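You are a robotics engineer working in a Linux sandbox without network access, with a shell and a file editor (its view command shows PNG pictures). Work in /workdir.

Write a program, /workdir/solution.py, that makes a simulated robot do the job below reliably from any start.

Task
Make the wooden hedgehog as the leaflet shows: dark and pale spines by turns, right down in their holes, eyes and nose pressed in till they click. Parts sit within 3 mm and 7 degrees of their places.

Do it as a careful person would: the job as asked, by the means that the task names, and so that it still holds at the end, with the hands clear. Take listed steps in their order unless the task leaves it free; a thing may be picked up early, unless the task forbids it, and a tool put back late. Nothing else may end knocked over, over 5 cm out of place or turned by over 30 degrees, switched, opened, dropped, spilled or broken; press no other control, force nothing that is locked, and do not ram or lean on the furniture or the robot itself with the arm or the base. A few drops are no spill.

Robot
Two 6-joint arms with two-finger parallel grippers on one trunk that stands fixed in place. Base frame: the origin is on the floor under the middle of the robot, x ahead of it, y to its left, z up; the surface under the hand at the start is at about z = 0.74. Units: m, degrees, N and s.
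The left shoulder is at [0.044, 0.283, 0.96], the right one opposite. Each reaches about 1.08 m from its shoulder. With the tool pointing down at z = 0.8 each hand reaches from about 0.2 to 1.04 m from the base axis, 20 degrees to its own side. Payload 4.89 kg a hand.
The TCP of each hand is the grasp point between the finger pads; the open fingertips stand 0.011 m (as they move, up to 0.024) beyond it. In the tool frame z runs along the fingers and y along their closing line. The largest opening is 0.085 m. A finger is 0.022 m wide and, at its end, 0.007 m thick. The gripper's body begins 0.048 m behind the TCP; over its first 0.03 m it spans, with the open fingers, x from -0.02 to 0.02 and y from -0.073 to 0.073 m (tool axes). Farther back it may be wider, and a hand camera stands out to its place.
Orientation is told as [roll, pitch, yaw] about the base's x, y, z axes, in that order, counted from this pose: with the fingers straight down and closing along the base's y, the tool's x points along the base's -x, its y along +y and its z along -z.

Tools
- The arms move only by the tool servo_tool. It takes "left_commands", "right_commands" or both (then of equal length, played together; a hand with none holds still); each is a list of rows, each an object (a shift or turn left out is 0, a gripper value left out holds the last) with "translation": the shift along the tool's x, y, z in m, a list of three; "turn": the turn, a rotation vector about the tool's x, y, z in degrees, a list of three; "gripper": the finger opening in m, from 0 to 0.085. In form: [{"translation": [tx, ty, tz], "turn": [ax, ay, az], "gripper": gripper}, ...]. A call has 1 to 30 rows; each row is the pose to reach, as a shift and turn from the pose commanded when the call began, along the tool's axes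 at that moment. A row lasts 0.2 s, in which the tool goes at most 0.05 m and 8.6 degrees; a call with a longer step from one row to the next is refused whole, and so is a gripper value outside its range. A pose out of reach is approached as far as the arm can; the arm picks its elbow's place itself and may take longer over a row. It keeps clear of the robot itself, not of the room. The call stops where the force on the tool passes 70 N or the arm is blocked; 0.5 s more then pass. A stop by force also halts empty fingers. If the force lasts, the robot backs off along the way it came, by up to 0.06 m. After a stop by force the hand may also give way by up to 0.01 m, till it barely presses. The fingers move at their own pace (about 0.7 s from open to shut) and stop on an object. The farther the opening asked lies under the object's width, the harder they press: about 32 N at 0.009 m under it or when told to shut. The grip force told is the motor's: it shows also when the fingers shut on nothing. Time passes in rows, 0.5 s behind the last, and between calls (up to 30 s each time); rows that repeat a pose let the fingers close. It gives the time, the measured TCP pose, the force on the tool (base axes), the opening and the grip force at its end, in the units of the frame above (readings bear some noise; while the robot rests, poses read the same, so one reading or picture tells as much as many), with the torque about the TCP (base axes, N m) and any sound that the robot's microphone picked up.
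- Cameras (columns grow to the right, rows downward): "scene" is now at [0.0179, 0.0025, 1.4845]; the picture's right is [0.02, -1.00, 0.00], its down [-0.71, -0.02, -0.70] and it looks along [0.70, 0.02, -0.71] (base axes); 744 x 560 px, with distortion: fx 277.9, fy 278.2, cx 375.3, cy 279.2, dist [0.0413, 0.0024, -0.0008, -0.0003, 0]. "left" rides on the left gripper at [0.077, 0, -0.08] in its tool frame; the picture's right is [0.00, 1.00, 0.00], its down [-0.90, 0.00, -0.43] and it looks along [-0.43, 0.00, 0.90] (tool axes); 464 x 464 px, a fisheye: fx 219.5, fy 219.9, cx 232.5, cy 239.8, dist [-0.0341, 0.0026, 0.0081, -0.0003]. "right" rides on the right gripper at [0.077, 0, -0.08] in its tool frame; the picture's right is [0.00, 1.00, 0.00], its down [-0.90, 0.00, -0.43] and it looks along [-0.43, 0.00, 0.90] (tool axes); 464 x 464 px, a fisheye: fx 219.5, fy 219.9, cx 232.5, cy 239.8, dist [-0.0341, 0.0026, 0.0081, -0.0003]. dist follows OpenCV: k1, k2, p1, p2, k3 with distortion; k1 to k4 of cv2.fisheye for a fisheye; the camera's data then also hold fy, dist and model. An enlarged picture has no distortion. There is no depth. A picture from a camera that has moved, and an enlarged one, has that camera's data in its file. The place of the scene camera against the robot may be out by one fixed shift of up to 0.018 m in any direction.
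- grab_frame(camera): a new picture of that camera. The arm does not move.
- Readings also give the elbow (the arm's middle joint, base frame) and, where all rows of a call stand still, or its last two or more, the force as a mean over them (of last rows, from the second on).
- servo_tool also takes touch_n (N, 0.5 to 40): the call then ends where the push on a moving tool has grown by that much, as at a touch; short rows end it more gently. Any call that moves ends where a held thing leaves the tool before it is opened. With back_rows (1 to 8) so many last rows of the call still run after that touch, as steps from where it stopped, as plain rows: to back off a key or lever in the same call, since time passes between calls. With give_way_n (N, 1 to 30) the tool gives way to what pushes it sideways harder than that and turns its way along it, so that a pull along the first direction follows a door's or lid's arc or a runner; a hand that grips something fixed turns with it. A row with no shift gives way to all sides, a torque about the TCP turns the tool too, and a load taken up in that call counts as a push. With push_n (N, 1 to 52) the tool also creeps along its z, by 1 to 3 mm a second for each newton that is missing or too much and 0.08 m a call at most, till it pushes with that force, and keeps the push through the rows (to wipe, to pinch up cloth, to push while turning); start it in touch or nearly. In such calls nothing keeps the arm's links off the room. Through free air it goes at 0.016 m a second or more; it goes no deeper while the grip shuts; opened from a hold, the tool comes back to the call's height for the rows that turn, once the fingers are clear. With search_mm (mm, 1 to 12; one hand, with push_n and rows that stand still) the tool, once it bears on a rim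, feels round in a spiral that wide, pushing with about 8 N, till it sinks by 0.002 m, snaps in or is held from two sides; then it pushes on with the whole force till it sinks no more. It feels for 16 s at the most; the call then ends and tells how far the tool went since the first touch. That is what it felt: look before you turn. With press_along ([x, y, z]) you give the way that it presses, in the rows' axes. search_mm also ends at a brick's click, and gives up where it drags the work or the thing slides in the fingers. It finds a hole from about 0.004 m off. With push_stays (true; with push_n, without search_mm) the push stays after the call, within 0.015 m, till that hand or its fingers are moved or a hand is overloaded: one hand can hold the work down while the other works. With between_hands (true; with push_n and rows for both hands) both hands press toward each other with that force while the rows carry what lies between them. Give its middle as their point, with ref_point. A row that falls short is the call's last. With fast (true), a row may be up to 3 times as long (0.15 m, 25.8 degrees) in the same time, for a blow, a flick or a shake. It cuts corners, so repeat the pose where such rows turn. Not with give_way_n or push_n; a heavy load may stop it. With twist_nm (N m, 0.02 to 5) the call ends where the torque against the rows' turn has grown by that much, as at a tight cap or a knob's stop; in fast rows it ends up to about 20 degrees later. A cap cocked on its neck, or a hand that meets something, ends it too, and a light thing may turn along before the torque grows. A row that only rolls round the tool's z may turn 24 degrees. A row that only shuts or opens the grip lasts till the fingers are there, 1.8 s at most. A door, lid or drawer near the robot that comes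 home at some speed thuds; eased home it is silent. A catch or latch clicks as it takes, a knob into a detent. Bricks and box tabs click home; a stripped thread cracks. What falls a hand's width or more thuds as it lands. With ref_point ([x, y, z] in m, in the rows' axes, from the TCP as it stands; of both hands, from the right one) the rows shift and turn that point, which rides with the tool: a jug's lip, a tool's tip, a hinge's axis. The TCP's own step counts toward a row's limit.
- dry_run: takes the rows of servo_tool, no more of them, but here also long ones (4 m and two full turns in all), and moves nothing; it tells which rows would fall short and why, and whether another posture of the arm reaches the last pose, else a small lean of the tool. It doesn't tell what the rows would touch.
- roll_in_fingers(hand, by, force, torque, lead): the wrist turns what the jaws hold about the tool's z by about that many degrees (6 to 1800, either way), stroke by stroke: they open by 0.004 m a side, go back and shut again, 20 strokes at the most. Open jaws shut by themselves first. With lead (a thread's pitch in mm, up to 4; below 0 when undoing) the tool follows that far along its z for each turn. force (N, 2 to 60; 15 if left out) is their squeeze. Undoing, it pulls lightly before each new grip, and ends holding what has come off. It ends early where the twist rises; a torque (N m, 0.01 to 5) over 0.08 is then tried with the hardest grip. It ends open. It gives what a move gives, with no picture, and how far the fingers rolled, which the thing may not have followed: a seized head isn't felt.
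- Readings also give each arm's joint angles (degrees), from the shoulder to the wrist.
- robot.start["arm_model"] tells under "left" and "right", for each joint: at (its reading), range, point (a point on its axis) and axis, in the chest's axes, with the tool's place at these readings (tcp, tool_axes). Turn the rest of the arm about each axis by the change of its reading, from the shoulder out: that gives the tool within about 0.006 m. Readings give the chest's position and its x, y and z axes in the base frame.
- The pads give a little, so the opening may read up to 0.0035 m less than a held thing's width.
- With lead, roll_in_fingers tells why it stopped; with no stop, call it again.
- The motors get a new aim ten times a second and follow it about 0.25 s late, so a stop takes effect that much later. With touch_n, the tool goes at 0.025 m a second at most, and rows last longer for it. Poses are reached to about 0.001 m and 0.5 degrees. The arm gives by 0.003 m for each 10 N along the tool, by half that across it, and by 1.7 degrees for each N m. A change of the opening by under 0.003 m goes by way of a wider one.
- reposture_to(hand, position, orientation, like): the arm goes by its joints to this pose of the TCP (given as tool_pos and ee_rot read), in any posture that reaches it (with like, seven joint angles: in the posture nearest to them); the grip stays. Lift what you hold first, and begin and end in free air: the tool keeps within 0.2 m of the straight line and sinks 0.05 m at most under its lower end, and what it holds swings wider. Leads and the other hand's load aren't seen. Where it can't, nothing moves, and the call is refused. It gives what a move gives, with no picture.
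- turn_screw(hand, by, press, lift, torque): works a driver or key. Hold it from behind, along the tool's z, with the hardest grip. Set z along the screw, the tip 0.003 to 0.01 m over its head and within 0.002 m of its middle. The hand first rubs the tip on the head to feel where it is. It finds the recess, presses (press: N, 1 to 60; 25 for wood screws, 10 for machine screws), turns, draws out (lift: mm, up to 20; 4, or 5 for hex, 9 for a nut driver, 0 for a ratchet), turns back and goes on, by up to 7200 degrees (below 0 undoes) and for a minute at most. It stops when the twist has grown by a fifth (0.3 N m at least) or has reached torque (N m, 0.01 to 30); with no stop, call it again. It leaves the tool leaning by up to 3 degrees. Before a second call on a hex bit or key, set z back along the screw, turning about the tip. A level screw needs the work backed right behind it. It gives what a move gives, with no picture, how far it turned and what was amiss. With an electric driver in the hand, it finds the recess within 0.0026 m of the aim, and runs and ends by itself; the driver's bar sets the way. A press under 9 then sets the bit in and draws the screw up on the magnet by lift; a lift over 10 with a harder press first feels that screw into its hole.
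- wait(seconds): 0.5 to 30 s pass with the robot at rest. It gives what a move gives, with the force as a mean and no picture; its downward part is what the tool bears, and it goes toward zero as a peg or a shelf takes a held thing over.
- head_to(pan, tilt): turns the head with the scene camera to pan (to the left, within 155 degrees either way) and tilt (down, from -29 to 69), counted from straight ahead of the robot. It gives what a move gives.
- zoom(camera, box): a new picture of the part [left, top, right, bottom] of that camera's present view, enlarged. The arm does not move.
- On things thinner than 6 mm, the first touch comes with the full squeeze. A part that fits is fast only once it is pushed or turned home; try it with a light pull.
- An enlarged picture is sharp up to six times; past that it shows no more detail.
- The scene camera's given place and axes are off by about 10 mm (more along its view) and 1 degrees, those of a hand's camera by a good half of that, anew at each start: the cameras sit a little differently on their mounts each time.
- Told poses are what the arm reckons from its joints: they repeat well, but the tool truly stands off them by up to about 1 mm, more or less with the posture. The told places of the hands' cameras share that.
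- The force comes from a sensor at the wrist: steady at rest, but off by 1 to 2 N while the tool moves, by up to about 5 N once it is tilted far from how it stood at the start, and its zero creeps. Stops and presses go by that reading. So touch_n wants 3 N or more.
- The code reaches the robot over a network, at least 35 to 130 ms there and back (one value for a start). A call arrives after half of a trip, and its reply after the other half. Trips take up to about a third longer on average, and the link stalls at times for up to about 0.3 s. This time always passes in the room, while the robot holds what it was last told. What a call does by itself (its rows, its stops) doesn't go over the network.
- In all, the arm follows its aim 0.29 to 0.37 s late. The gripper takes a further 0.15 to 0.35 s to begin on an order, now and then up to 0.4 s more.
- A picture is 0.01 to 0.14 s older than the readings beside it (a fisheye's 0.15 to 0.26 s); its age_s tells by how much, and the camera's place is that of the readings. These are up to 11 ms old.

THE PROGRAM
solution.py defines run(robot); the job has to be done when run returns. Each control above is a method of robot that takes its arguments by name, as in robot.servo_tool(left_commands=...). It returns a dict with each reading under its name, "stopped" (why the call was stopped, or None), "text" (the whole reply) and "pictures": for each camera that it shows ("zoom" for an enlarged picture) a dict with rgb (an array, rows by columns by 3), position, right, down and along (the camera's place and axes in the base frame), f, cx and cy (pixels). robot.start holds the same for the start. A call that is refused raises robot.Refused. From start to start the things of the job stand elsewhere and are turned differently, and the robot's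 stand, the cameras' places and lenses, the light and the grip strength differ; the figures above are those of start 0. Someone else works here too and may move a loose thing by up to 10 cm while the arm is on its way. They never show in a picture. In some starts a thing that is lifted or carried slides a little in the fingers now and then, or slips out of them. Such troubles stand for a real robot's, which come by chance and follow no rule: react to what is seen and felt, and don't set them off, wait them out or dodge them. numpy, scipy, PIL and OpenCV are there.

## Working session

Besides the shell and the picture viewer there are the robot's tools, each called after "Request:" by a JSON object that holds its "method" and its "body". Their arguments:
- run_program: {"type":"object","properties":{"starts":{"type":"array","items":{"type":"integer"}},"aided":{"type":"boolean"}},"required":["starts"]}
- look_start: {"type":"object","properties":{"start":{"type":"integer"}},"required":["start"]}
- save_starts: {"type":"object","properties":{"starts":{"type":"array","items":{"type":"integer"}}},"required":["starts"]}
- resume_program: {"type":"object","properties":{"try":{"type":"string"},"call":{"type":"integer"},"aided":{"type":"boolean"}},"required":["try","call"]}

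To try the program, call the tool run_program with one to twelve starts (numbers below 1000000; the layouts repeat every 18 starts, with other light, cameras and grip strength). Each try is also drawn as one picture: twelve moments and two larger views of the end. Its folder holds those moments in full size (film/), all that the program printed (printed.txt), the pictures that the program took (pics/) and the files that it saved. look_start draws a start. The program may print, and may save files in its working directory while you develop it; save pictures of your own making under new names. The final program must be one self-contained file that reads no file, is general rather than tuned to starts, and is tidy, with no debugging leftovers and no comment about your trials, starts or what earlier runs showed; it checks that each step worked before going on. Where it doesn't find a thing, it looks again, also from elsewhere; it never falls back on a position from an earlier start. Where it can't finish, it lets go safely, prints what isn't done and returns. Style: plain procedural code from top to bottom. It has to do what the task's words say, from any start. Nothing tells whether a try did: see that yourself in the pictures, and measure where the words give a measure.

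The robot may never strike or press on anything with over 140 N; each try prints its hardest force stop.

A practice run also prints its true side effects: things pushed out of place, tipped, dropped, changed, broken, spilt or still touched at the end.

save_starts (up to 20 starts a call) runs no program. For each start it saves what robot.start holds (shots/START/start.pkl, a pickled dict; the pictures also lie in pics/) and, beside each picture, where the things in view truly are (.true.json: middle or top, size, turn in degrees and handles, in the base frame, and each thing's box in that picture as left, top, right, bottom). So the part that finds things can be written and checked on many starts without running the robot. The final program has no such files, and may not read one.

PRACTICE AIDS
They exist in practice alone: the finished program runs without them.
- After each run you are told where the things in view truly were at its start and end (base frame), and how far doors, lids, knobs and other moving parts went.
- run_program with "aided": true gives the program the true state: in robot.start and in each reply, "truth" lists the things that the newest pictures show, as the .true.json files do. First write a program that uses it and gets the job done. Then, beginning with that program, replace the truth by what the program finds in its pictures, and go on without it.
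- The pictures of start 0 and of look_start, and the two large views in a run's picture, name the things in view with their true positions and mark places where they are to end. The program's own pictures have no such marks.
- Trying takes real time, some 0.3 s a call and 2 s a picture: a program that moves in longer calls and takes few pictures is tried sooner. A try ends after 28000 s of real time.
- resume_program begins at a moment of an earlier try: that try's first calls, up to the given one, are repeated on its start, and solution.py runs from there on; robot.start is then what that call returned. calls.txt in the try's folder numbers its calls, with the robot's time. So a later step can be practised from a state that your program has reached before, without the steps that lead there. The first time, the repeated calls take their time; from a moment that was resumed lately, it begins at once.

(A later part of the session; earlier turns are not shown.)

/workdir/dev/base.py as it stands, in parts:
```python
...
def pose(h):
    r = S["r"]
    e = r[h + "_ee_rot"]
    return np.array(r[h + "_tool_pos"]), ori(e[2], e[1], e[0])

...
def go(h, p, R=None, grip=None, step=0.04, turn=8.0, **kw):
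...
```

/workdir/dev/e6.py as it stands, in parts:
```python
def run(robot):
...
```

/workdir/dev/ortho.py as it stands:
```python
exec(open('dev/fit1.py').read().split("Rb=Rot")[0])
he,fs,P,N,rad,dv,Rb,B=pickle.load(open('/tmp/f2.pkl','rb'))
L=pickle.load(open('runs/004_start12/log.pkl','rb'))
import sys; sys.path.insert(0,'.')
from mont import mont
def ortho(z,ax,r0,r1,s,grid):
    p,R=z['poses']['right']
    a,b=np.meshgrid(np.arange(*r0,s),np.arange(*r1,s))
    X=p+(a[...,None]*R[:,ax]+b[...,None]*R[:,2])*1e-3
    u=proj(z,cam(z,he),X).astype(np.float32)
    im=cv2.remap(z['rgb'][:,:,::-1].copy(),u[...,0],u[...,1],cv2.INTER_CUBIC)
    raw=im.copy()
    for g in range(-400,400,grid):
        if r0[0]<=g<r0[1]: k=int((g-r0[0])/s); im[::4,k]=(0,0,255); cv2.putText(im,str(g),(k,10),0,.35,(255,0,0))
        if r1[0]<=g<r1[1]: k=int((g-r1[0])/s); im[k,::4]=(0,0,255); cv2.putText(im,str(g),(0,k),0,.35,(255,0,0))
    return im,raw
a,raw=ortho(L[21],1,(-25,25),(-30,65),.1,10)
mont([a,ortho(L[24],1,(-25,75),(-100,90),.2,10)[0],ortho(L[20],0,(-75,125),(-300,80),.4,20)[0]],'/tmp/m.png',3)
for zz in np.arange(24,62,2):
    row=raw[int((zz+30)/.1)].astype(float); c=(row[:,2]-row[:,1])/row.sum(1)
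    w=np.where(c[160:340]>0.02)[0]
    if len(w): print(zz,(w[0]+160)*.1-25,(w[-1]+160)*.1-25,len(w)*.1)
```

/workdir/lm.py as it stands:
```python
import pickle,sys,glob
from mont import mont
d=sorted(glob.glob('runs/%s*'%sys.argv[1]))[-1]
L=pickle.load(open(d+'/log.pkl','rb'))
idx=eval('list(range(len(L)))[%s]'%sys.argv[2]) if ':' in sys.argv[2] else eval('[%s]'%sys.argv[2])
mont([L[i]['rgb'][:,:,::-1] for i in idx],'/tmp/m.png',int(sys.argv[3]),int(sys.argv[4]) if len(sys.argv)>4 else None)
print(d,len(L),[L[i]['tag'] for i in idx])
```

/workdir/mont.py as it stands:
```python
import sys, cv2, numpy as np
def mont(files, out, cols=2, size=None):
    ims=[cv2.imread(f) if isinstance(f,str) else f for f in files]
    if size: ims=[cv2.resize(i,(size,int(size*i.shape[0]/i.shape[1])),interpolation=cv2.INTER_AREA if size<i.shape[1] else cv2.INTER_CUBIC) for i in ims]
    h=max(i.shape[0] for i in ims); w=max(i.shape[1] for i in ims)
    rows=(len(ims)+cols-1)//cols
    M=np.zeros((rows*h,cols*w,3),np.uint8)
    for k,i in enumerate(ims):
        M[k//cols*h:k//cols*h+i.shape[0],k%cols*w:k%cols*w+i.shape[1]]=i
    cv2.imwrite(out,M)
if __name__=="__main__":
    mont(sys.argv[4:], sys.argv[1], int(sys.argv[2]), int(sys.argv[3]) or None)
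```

```bash
cd /workdir && ls /tmp/f2.pkl && python3 dev/ortho.py >/dev/null && cp /tmp/m.png /tmp/m1.png; python3 lm.py 005 : 6 300
```

```text
/tmp/f2.pkl
runs/005_start12 22 ['eye', 'eye', 'eye', 'eye', 'eye', 'eye', 'eye', 'eye', 'eye', 'eye', 'sp', 'sp', 'sp', 'sp', 'sp', 'sp', 'sp', 'sp', 'sp', 'sp', 'sp', 'sp']
```

View /tmp/m1.png

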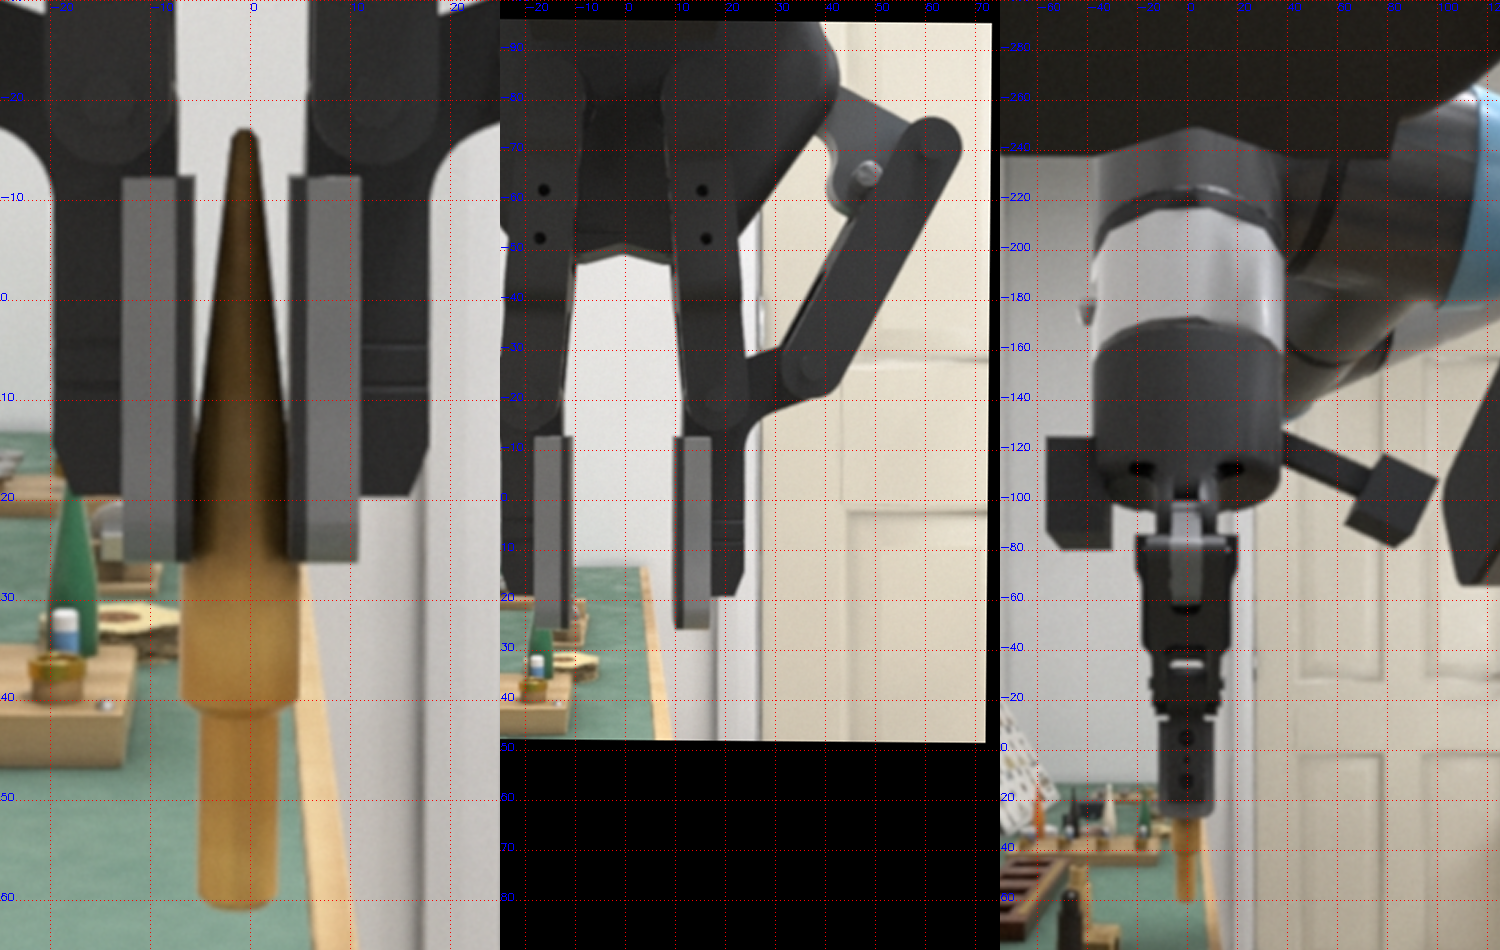

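View /tmp/m.png

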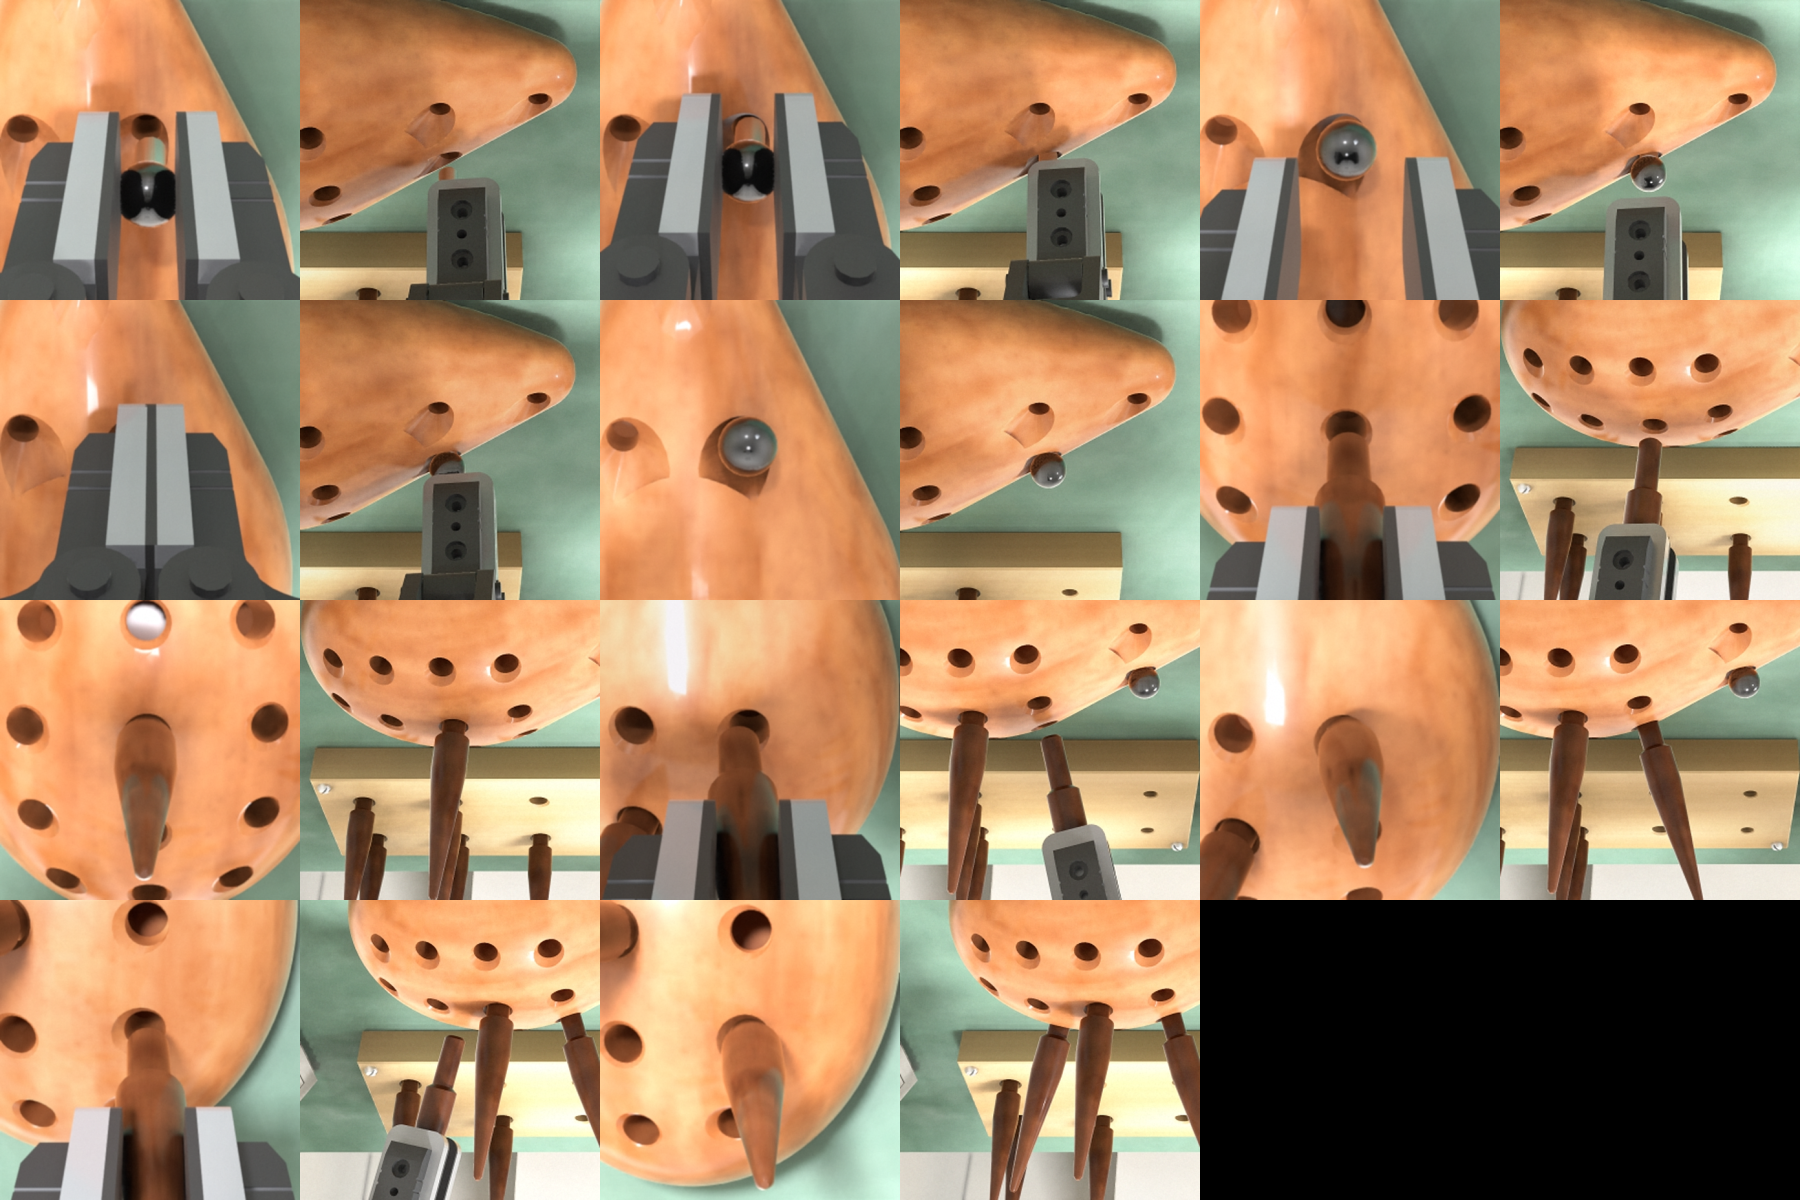

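```bash
mkdir -p /workdir/src && cd /workdir && cat > src/1_head.py <<'E'
"""Builds the wooden hedgehog: eyes, nose, then the spines row by row from the front.

Lengths are in mm and angles in degrees. Places are in base axes, with z counted from the mat.
A part's place is its foot (the end that goes into a hole) and its axis (from the foot outward).
"""
from types import SimpleNamespace

import cv2
import numpy as np
from scipy.ndimage import gaussian_filter1d, map_coordinates
from scipy.spatial.transform import Rotation

# ---------------------------------------------------------------- the robot

HANDS = ("left", "right")
SIDE = {"left": 1, "right": -1}
OTHER = {"left": "right", "right": "left"}
UP = np.array([0.0, 0.0, 1.0])
FINGERS_DOWN = np.diag([-1.0, 1.0, -1.0])
TABLE_HEIGHT = 740.0
ARM_ROOT = np.array([60.0, 420.0, 220.0])
ARM_LENGTH, ARM_OFFSET, WRIST_OFFSET, HAND_LENGTH = 817.0, 134.0, 100.0, 241.7
FINGERTIP = 24.6

# ---------------------------------------------------------------- the kit

# The body is the hull of two ellipsoids (centre, half axes); its snout points along its -x.
BODY_LUMPS = np.array([[[22.07, 0, 14.11], [59.96, 49.92, 45.41]],
                       [[-67.78, 0, 13.83], [13.41, 13.16, 12.39]]])

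# The leaflet's steps: the part, the middle of its hole's rim, the hole's lean back and sideways.
STEPS = [
    ("eye", (-38.38, 12.59, 34.74), 0, 0),
    ("eye", (-38.38, -12.59, 34.74), 0, 0),
    ("nose", (-68.43, 0, 24.01), 0, 0),
    ("pale", (-2.03, 0, 54.78), -12.1, 0),
    ("dark", (-0.92, 22.48, 49.71), -12.1, 14.4),
    ("dark", (-0.92, -22.48, 49.71), -12.1, -14.4),
    ("dark", (20.9, 0, 58.64), 1.5, 0),
    ("pale", (20.69, 25.93, 51.88), 1.5, 15.8),
    ("pale", (20.69, -25.93, 51.88), 1.5, -15.8),
    ("pale", (43.75, 0, 55.4), 14.8, 0),
    ("dark", (42.01, 25.14, 49.12), 14.8, 16.2),
    ("dark", (42.01, -25.14, 49.12), 14.8, -16.2),
    ("dark", (63.52, 0, 45.46), 27.4, 0),
    ("pale", (61.22, 20.41, 41.55), 27.4, 15.5),
    ("pale", (61.22, -20.41, 41.55), 27.4, -15.5),
]

# A spine's radius along its length, from the foot.
SPINE_PROFILE = np.array([(0, 2.9), (1.2, 4), (19, 4), (19.1, 4.8), (20.5, 6), (30, 6),
                          (35.5, 5.65), (48, 4.5), (60.6, 3.1), (75.6, 1.45), (76.5, 0.8)])
SPINE_LENGTH = 76.5
SPINES = ("dark", "pale")
STEM_RADIUS = 3.0
RADIUS = {"eye": 6.0, "nose": 8.0, "dark": 6.0, "pale": 6.0}
THICKEST_AT = {"eye": 14.0, "nose": 17.0, "dark": 28.0, "pale": 28.0}
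HOLE_RADIUS = {"eye": 3.2, "nose": 3.2, "dark": 4.13, "pale": 4.13}
HOLE_DEPTH = {"eye": 11.5, "nose": 11.5, "dark": 13.6, "pale": 13.6}

RACK_HALF = np.array([84.0, 40.0])
RACK_HEIGHT = 20.0
RACK_SLOTS = [(x, y, 4.0) for x in (-18.0, 24.0, 66.0) for y in (-20.0, 20.0)]
LEAFLET_SLOPE = 0.6
CLUTTER_HEIGHT = 85.0

# What the program knows at the moment; run() fills it.
world = SimpleNamespace()


E
cat > src/2_geom.py <<'E'
# ---------------------------------------------------------------- geometry

def length(v):
    return np.linalg.norm(v, axis=-1)


def unit(v):
    v = np.asarray(v, float)
    return v / np.maximum(length(v), 1e-9)[..., None]


def turn(vector):
    return Rotation.from_rotvec(np.array(vector, float), degrees=True).as_matrix()


def turn_vector(matrix):
    return Rotation.from_matrix(matrix).as_rotvec(degrees=True)


def angle_between(a, b):
    return np.degrees(np.arctan2(length(np.cross(a, b)), np.sum(a * b, axis=-1)))


def swing(a, b):
    """The smallest turn that takes direction a to direction b."""
    return turn(unit(np.cross(a, b)) * angle_between(a, b)[..., None])


def wrap(angle):
    return (angle + 180) % 360 - 180


def ring(axis, count):
    """Directions all round an axis."""
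    first = unit(np.cross(axis, [0, 1, 0] if abs(axis[1]) < 0.9 else [1, 0, 0]))
    angles = np.arange(count)[:, None] * 2 * np.pi / count
    return np.cos(angles) * first + np.sin(angles) * np.cross(axis, first)


def grid(*axes):
    return np.stack(np.meshgrid(*axes, indexing="ij"), -1).reshape(-1, len(axes)).astype(float)


def placed(pose, points):
    """Points of a thing that stands at pose = (x, y, z, yaw), in base axes."""
    return pose[:3] + np.asarray(points, float) @ turn(UP * pose[3]).T


def tool_axes(yaw, pitch=0.0):
    return turn(UP * yaw) @ turn([0, pitch, 0]) @ FINGERS_DOWN


def wrist_yaw(hand, axes):
    """How far the tool is rolled about its own z, counted within the wrist's range."""
    upright = axes @ FINGERS_DOWN
    yaw = np.degrees(np.arctan2(upright[..., 1, 0] - upright[..., 0, 1],
                                upright[..., 0, 0] + upright[..., 1, 1]))
    return wrap(yaw + 20 * SIDE[hand]) - 20 * SIDE[hand]


def spare_reach(hand, tcp, axes):
    """How much farther the arm could stretch at these poses; below zero where it cannot go."""
    side = SIDE[hand]
    wrist = tcp - axes[..., 2] * HAND_LENGTH - ARM_ROOT * [1, side, 1]
    heading = (np.arctan2(wrist[..., 1], wrist[..., 0])
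               + side * np.arcsin(ARM_OFFSET / np.maximum(length(wrist[..., :2]), ARM_OFFSET)))
    across = np.stack([-np.sin(heading), np.cos(heading), 0 * heading], -1)
    link = unit(np.cross(axes[..., 2], across))
    spare = ARM_LENGTH - length(wrist + side * ARM_OFFSET * across - WRIST_OFFSET * link)
    roll = angle_between(link, -axes[..., 0])
    bend = abs(angle_between(across, axes[..., 2]) - 90)
    twist = abs(wrist_yaw(hand, axes) + 20 * side)
    return np.where((roll < 155) & (twist < 150) & (bend < 62), spare, -100.0)


def hole_place(step, body):
    """The rim's middle and the axis of a step's hole."""
    _, rim, back, sideways = STEPS[step]
    axis = unit([np.tan(np.radians(back)), np.tan(np.radians(sideways)), 1])
    return placed(body, rim), turn(UP * body[3]) @ axis


def make_part(kind, foot, axis):
    return SimpleNamespace(kind=kind, foot=np.array(foot, float), axis=unit(axis))


def middle_of(part):
    return part.foot + part.axis * THICKEST_AT[part.kind]


def seated_part(step, body):
    kind = STEPS[step][0]
    rim, axis = hole_place(step, body)
    return make_part(kind, rim - axis * HOLE_DEPTH[kind], axis)


def body_extreme(normals):
    """The body's outermost point in each direction, in its own axes."""
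    back, snout = (centre + normals * half ** 2 / length(normals * half)[..., None]
                   for centre, half in BODY_LUMPS)
    return np.where(np.sum((back - snout) * normals, -1, keepdims=True) > 0, back, snout)


def body_skin():
    """Points all over the body's upper side, in its own axes."""
    count = np.arange(260)
    height = (count + 0.5) / len(count)
    flat = np.sqrt(1 - height ** 2)
    dome = np.c_[flat * np.cos(count * 2.4), flat * np.sin(count * 2.4), height]
    points = [BODY_LUMPS[0, 0] + dome * BODY_LUMPS[0, 1], BODY_LUMPS[1, 0] + dome[::9] * BODY_LUMPS[1, 1]]
    arch = np.linspace(0, np.pi, 13)
    normals = np.c_[np.full(13, -0.43), np.cos(arch), np.sin(arch)]
    back, snout = (centre + normals * half ** 2 / length(normals * half)[:, None] for centre, half in BODY_LUMPS)
    points += [back + (snout - back) * share for share in np.linspace(0.1, 0.9, 10)]
    return np.concatenate(points)


def balls(points, radius):
    return np.c_[points, np.broadcast_to(radius, len(points))]


def part_balls(part):
    if part.kind in SPINES:
        stations = np.linspace(4, SPINE_LENGTH - 1.5, 16)
        radii = np.interp(stations, *SPINE_PROFILE.T)
    else:
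        stations = np.array([STEM_RADIUS, THICKEST_AT[part.kind]])
        radii = [STEM_RADIUS, RADIUS[part.kind]]
    return balls(part.foot + stations[:, None] * part.axis, radii)


def rack_balls(rack):
    top = grid(np.linspace(-1, 1, 25), np.linspace(-1, 1, 13), [1]) * [*RACK_HALF, RACK_HEIGHT]
    return balls(placed(rack, top), 1.0)


def body_balls(body, steps):
    return np.concatenate([balls(placed(body, body_skin()), 0.5)]
                          + [part_balls(seated_part(step, body)) for step in steps])


def surroundings(without=None):
    """Everything on the mat but the hedgehog, as balls (x, y, z, radius)."""
    return np.concatenate([world.clutter] + [rack_balls(rack) for rack in world.racks]
                          + [part_balls(part) for part in world.parts if part is not without])


def obstacles(without=None):
    return np.concatenate([surroundings(without), body_balls(world.body, world.filled)])


def gripper_boxes(opening):
    """The hand as boxes (x, |y| and z ranges in tool axes), for fingers that open this far."""
    half = opening / 2
    tip = FINGERTIP - 55.5 + np.sqrt(55.5 ** 2 - (half - 5) ** 2)
    return np.array([
        [(-11, 11), (0, half + 7.5), (tip - 38, FINGERTIP)],
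        [(-7.5, 7.5), (0, half + 14), (tip - 42, tip - 5.5)],
        [(-14, 14), (0, half + 19), (-50, tip - 39)],
        [(-14, 14), (0, half + 35), (-50, tip - 44)],
        [(-19.5, 19.5), (0, half + 15), (-70, tip - 48)],
        [(-14, 14), (0, half + 44), (-70, tip - 54)],
        [(-20, 20), (0, 73), (-100, -45)],
        [(-42, 42), (0, 45), (-150, -85)],
        [(52, 103), (0, 24), (-125, -75)],
        [(-60, -30), (0, 24), (-128, -77)],
        [(-52, 52), (0, 52), (-300, -150)],
    ], np.float32)


def clearance(tcp, axes, opening, things):
    """The hand's least distance from the things, the mat and the leaflet, for each of many poses."""
    boxes = gripper_boxes(opening)
    corners = np.concatenate([grid(x, (-y[1], y[1]), z) for x, y, z in boxes])
    corners = tcp[:, None] + corners @ axes.transpose(0, 2, 1)
    behind = world.leaflet + LEAFLET_SLOPE * corners[..., 2] - corners[..., 0]
    least = np.minimum(corners[..., 2] + 2, behind).min(1)
    things = things[length(things[:, None, :2] - tcp[::4, :2]).min(1) < 200]
    if len(things):
        x, y, z = ((things[:, :3] - tcp[:, None]) @ axes).astype(np.float32).transpose(2, 0, 1).copy()
        for box in boxes:
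            squares = sum((v - np.clip(v, low, high)) ** 2 for v, (low, high) in zip((x, abs(y), z), box))
            least = np.minimum(least, (np.sqrt(squares) - things[:, 3].astype(np.float32)).min(1))
    return least


E
cat > src/3_plan.py <<'E'
# ---------------------------------------------------------------- choosing grasps

def make_grasp(kind, lean, offset, bite):
    """A part as it lies in the tool's axes: its foot leans toward the hand camera by `lean`,
    and its thickest place is `offset` off the pads' middle and `bite` within their tips."""
    axis = -np.array([np.sin(np.radians(lean)), 0, np.cos(np.radians(lean))])
    return make_part(kind, [offset, 0, FINGERTIP - bite] - axis * THICKEST_AT[kind], axis)


def poses_round(grasp, place):
    """Tool poses, all round the part's axis, that bring a part held like this to that place."""
    level = unit(np.cross(UP, place.axis)) if place.axis[2] < 0.999 else np.array([0.0, 1.0, 0.0])
    closing = unit(np.cross(grasp.axis, np.cross([0, 1, 0], grasp.axis)))
    first = (np.c_[place.axis, level, np.cross(place.axis, level)]
             @ np.c_[grasp.axis, closing, np.cross(grasp.axis, closing)].T)
    axes = turn(np.arange(0, 360, 5)[:, None] * place.axis) @ first
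    return place.foot - axes @ grasp.foot, axes


def way_out(place):
    """Standing parts are drawn out along their axis, lying ones are lifted."""
    return place.axis if place.axis[2] > 0.7 else UP


def best_pose(hand, grasp, place, opening, things):
    """The best of those poses, with its merit; a merit below zero means that none will do."""
    tcp, axes = poses_round(grasp, place)
    out = way_out(place)
    spare = np.minimum(spare_reach(hand, tcp, axes), spare_reach(hand, tcp + 28 * out, axes))
    tilt = angle_between(axes[:, :, 2], -UP)
    usable = (spare > 6) & (tilt < 58)
    if out is UP:
        usable &= abs(axes[:, 2, 1]) < 0.2
    if not usable.any():
        return SimpleNamespace(merit=-100.0, room=-100.0)
    tcp, axes, spare, tilt = tcp[usable], axes[usable], spare[usable], tilt[usable]
    room = np.minimum(clearance(tcp, axes, opening, things), clearance(tcp + 18 * out, axes, opening, things))
    comfort = (np.minimum(spare, 40) / 20 - tilt / 40
               - (abs(wrist_yaw(hand, axes) + 20 * SIDE[hand]) / 100) ** 2)
    merit = np.where(room > 0.5, 16 + comfort - 10 * np.exp(-np.maximum(room - 0.5, 0) / 2), room - 1)
    best = merit.argmax()
    return SimpleNamespace(tcp=tcp[best], axes=axes[best], merit=merit[best], room=room[best], spare=spare[best])


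E
cat > dev/cover.py <<'E'
import time,sys
for f in ('1_head','2_geom','3_plan'): exec(open(f'src/{f}.py').read())
LAY=[(754,-83,164,740,155),(812,41,-85,790,205),(721,-44,66,740,105),(773,-95,3,740,105),(722,9,173,740,155),(757,55,88,790,205),(790,-19,34,790,155),(757,12,-160,790,155),(835,-15,-84,790,155),(772,-41,-79,740,105),(716,-21,-100,740,155),(723,4,-32,740,155),(744,11,6,740,155),(831,-107,-111,790,105),(718,4,132,740,155),(741,53,26,740,155),(791,66,13,790,155),(802,-78,-156,790,105)]
def setup(s):
    bx,by,yaw,x0,y0=LAY[s]
    world.body=np.array([bx,by,0,yaw],float); world.racks=[np.array([x0+18,y0+20,0,0.]),np.array([x0+18,y0+20-370,0,0.])]
    world.parts=[make_part(k,placed(r,sl),UP) for k,r in zip(SPINES,world.racks) for sl in RACK_SLOTS]
    world.clutter=np.zeros((0,4)); world.leaflet=x0+115; world.filled=[0,1,2]
if __name__=='__main__':
  for s in eval(sys.argv[1]):
    setup(s); t=time.time(); o=[]
    for st in range(3,15):
        k=STEPS[st][0]; hand='left' if k=='dark' else 'right'
        part=[p for p in world.parts if p.kind==k][0]
        th=obstacles(part); th=th[th[:,2]>25]; best=None
        for lean in (0,10,20,30,40,50):
          for off in (-6,0,6):
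            g=make_grasp(k,lean,off,float(sys.argv[2]))
            b=best_pose(hand,g,seated_part(st,world.body),16,th)
            if b.merit<0 and best: continue
            a=best_pose(hand,g,part,22,th)
            m=min(a.merit,b.merit)
            if best is None or m>best[0]: best=(m,lean,off,b.room,getattr(b,'spare',-1),a.room)
        o.append('%d/%d:%.1f,%d'%best[1:5] if best[0]>0 else 'XXXX')
        world.parts=[p for p in world.parts if p is not part]; world.filled.append(st)
    print(s,LAY[s][:3],' '.join(o),'%.0fs'%(time.time()-t),flush=True)
E
export OMP_NUM_THREADS=1 OPENBLAS_NUM_THREADS=1; python3 dev/cover.py "range(18)" 0 > /tmp/a.txt & python3 dev/cover.py "range(18)" -6 > /tmp/b.txt; wait; cat /tmp/a.txt /tmp/b.txt
```

```text
0 (754, -83, 164) 10/-6:10.2,138 20/-6:4.8,36 10/-6:10.0,68 0/-6:13.0,89 0/-6:10.5,243 0/-6:9.0,83 0/-6:13.0,237 0/-6:8.4,126 0/-6:8.4,207 0/-6:12.2,245 0/-6:4.3,347 0/-6:4.3,207 1s
1 (812, 41, -85) 10/0:11.3,48 10/0:8.0,59 0/-6:12.3,192 0/0:9.1,55 40/6:3.4,44 0/-6:10.5,147 0/-6:10.8,86 XXXX 0/-6:8.2,92 40/-6:3.7,44 0/6:4.3,9 0/-6:4.3,196 1s
2 (721, -44, 66) 0/-6:12.6,214 0/-6:12.2,194 10/6:11.4,37 0/-6:10.2,114 0/6:9.0,188 10/6:7.4,102 10/6:11.6,89 0/-6:8.2,234 10/6:4.4,31 10/6:8.5,143 0/6:4.3,26 XXXX 1s
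3 (773, -95, 3) 0/-6:13.0,199 0/-6:10.4,148 10/6:10.8,57 10/0:8.6,50 0/6:10.5,52 0/6:9.0,133 10/6:12.1,53 10/0:3.7,47 XXXX XXXX XXXX XXXX 1s
4 (722, 9, 173) 10/-6:10.2,118 10/6:10.3,62 0/-6:11.1,113 0/-6:13.0,165 0/-6:10.5,224 0/-6:9.0,70 0/-6:13.0,222 0/-6:8.4,189 0/-6:8.4,291 0/-6:12.2,316 0/-6:4.3,331 0/-6:4.3,198 1s
5 (757, 55, 88) 0/-6:12.6,116 0/-6:11.8,191 10/6:11.5,49 0/-6:10.7,143 0/-6:9.3,139 10/0:1.7,7 10/6:9.2,31 0/-6:8.2,277 0/6:8.2,61 0/-6:10.8,203 0/-6:4.3,8 XXXX 1s
6 (790, -19, 34) 0/-6:12.9,154 0/-6:12.3,181 10/6:10.8,39 0/0:9.3,48 0/6:9.0,52 10/6:7.4,74 20/6:5.2,46 0/6:7.7,100 XXXX 40/-6:5.2,49 XXXX XXXX 1s
7 (757, 12, -160) 10/-6:10.3,78 10/6:10.3,26 0/-6:11.1,141 0/-6:12.9,128 0/-6:9.7,145 0/-6:9.7,97 0/-6:13.0,219 0/-6:8.4,85 0/-6:8.4,267 0/-6:10.8,227 0/-6:4.3,304 0/-6:4.3,256 1s
8 (835, -15, -84) 10/0:11.3,60 20/6:5.4,54 0/-6:12.3,145 10/0:8.2,41 30/-6:3.0,15 0/-6:10.5,156 0/-6:10.8,83 XXXX 0/-6:8.2,36 XXXX 10/6:2.6,23 0/-6:4.3,191 1s
9 (772, -41, -79) 0/-6:12.6,91 10/0:8.0,74 0/-6:12.3,183 0/0:9.3,44 10/6:7.4,22 0/-6:10.5,225 0/-6:10.8,139 XXXX 0/-6:8.2,50 XXXX 0/6:4.3,43 0/-6:4.3,245 1s
10 (716, -21, -100) 10/0:11.3,147 10/0:8.0,99 0/-6:12.2,243 0/-6:10.0,111 0/6:9.3,71 0/-6:10.5,253 0/-6:10.8,229 10/6:4.4,6 0/-6:8.2,165 10/6:8.5,57 0/6:4.3,180 0/-6:4.3,344 1s
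11 (723, 4, -32) 0/-6:12.6,161 0/6:11.1,188 0/-6:10.4,194 10/0:8.7,149 10/6:7.4,50 0/6:9.0,212 10/6:10.6,100 10/6:4.4,38 10/6:4.4,40 20/6:2.9,8 XXXX 0/-6:4.3,100 1s
12 (744, 11, 6) 0/-6:13.0,172 0/-6:11.6,230 0/6:11.1,99 10/0:8.5,134 10/6:7.4,69 0/6:9.0,119 10/6:11.6,32 0/6:8.4,70 20/6:3.0,19 20/6:2.8,19 XXXX XXXX 1s
13 (831, -107, -111) 10/-6:10.4,84 XXXX 0/-6:12.1,94 20/-6:6.9,40 20/-6:7.7,45 0/-6:10.5,187 0/-6:12.0,168 XXXX 0/-6:8.2,52 40/-6:3.7,35 0/6:4.3,126 0/-6:4.3,281 1s
14 (718, 4, 132) 10/0:11.3,160 0/-6:11.1,97 10/6:10.3,69 0/-6:13.0,168 0/-6:10.5,248 10/6:7.4,43 0/-6:10.8,147 0/-6:8.4,280 0/-6:8.4,214 0/-6:12.2,333 0/-6:4.3,239 0/6:4.3,42 1s
15 (741, 53, 26) 0/-6:13.0,157 0/-6:11.6,261 10/6:10.8,135 10/0:8.5,155 10/6:7.4,73 10/6:7.4,98 20/6:5.2,50 0/6:8.4,145 10/6:4.4,17 10/6:8.5,40 XXXX XXXX 1s
16 (791, 66, 13) 0/-6:13.0,105 0/-6:11.6,216 0/6:11.1,79 10/0:8.6,117 10/6:7.4,7 10/6:7.4,67 20/6:4.7,7 0/6:8.4,61 20/6:2.2,6 20/6:2.8,7 XXXX XXXX 1s
17 (802, -78, -156) 10/-6:10.3,81 50/0:1.8,12 0/-6:11.1,72 0/-6:11.3,40 0/-6:9.7,124 0/-6:10.5,123 0/-6:13.0,225 10/-6:3.5,34 0/-6:8.4,174 0/-6:10.8,120 0/-6:4.3,292 0/-6:4.3,284 1s
0 (754, -83, 164) 10/-6:16.2,137 20/-6:6.9,41 10/-6:9.8,72 0/0:11.6,82 0/-6:11.9,243 0/-6:9.7,81 0/-6:13.4,237 0/-6:9.4,126 0/-6:10.0,208 0/-6:15.3,247 10/-6:6.9,379 10/-6:6.9,198 1s
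1 (812, 41, -85) 10/0:17.2,47 10/6:15.0,55 0/-6:14.9,194 0/6:11.6,48 40/6:5.0,44 0/-6:10.7,149 0/-6:10.9,86 XXXX 10/0:6.4,134 40/-6:7.1,44 10/0:3.2,58 10/-6:6.9,228 1s
2 (721, -44, 66) 0/-6:18.6,214 0/-6:16.5,195 10/0:9.2,40 0/6:10.3,105 0/6:9.7,188 10/6:10.1,101 10/6:13.2,88 0/-6:9.6,235 10/6:6.9,32 10/6:9.6,142 10/0:3.7,75 20/6:0.8,14 1s
3 (773, -95, 3) 0/-6:18.9,200 0/-6:11.6,149 10/6:12.1,57 10/6:14.0,50 10/6:10.1,99 0/6:9.7,132 10/0:9.5,56 10/0:6.4,47 XXXX XXXX XXXX 10/-6:1.4,11 1s
4 (722, 9, 173) 10/-6:16.2,116 10/6:10.1,63 0/-6:11.1,111 0/0:11.4,158 0/-6:11.9,224 0/-6:9.7,68 0/-6:14.4,223 0/-6:9.4,189 0/-6:10.0,292 0/-6:15.0,318 10/-6:6.9,364 10/-6:6.9,191 1s
5 (757, 55, 88) 0/-6:18.6,115 0/-6:16.0,191 10/6:12.6,47 0/-6:11.1,142 0/-6:9.5,140 20/6:4.6,24 10/6:9.8,31 0/-6:9.6,279 10/6:7.5,76 0/-6:10.8,203 30/-6:5.6,53 XXXX 1s
6 (790, -19, 34) 0/-6:18.8,154 0/-6:14.1,182 10/6:13.2,38 0/6:11.7,41 0/6:9.7,51 10/6:10.1,73 20/6:5.3,45 10/0:6.4,141 XXXX 40/-6:9.6,48 XXXX XXXX 1s
7 (757, 12, -160) 10/-6:16.3,77 10/6:10.1,25 0/-6:12.4,140 0/0:10.2,122 0/-6:10.7,144 0/-6:10.7,96 0/-6:16.9,220 0/-6:9.4,84 0/-6:10.0,269 0/-6:13.1,228 10/-6:6.9,331 10/-6:6.9,266 1s
8 (835, -15, -84) 10/0:17.2,60 20/6:5.4,54 0/-6:14.9,146 10/6:11.5,47 40/6:3.9,47 0/-6:10.7,158 0/-6:10.9,83 XXXX 10/0:6.4,79 40/6:0.8,41 10/0:3.3,46 10/-6:6.9,222 1s
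9 (772, -41, -79) 0/-6:18.6,89 10/6:14.6,71 0/-6:14.1,184 0/6:11.8,37 10/-6:5.0,56 0/-6:10.7,227 0/-6:10.9,139 XXXX 10/0:6.4,97 30/0:1.2,10 0/6:5.7,41 10/-6:6.9,275 1s
10 (716, -21, -100) 10/-6:16.4,152 0/6:16.4,44 0/-6:16.2,245 0/6:10.5,103 10/6:8.2,80 0/-6:11.9,254 0/-6:12.1,228 10/6:6.9,6 0/-6:9.6,165 10/6:9.6,55 0/6:5.7,179 10/-6:6.9,378 1s
11 (723, 4, -32) 0/-6:18.6,160 0/6:11.1,188 0/-6:10.3,195 0/6:16.8,93 10/6:10.1,49 0/6:9.7,212 10/6:13.2,97 10/6:7.5,37 10/6:7.5,38 20/6:2.9,6 20/6:0.8,14 10/-6:6.9,102 1s
12 (744, 11, 6) 0/-6:18.9,172 0/-6:11.6,231 0/6:11.1,97 0/6:15.6,84 10/6:10.1,68 0/6:9.7,118 10/0:9.2,35 0/6:9.4,68 20/6:3.4,27 20/6:2.8,18 XXXX 20/6:0.7,34 1s
13 (831, -107, -111) 10/-6:16.3,85 XXXX 0/-6:16.7,95 20/-6:10.0,41 20/-6:9.8,52 0/-6:11.9,188 0/-6:12.1,168 XXXX 0/-6:9.6,52 40/-6:7.1,37 10/-6:6.9,111 10/-6:6.9,315 1s
14 (718, 4, 132) 10/-6:16.4,162 0/-6:12.4,95 10/6:10.1,70 0/0:11.0,160 0/-6:11.9,249 10/6:8.2,47 0/-6:10.9,146 0/-6:10.0,281 0/-6:9.4,214 0/-6:13.9,335 10/-6:6.9,261 0/6:5.7,40 2s
15 (741, 53, 26) 0/-6:18.9,157 0/-6:12.9,263 10/6:14.0,133 0/6:12.4,114 10/6:10.1,72 10/6:10.1,98 20/6:5.3,49 10/0:6.4,192 10/6:7.5,15 10/6:9.6,38 XXXX XXXX 1s
16 (791, 66, 13) 0/-6:18.9,105 0/-6:11.6,217 0/6:12.4,78 0/6:14.3,70 20/6:4.8,51 10/6:10.1,67 20/6:4.9,6 0/6:9.4,59 20/6:3.4,10 20/6:2.4,9 XXXX XXXX 1s
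17 (802, -78, -156) 10/-6:16.3,79 50/0:4.2,28 0/-6:12.4,71 0/-6:11.7,39 0/-6:10.7,124 0/-6:10.7,122 0/-6:16.8,226 10/-6:5.2,33 0/-6:10.0,176 0/-6:12.0,120 10/-6:6.9,314 10/-6:6.9,301 1s
```

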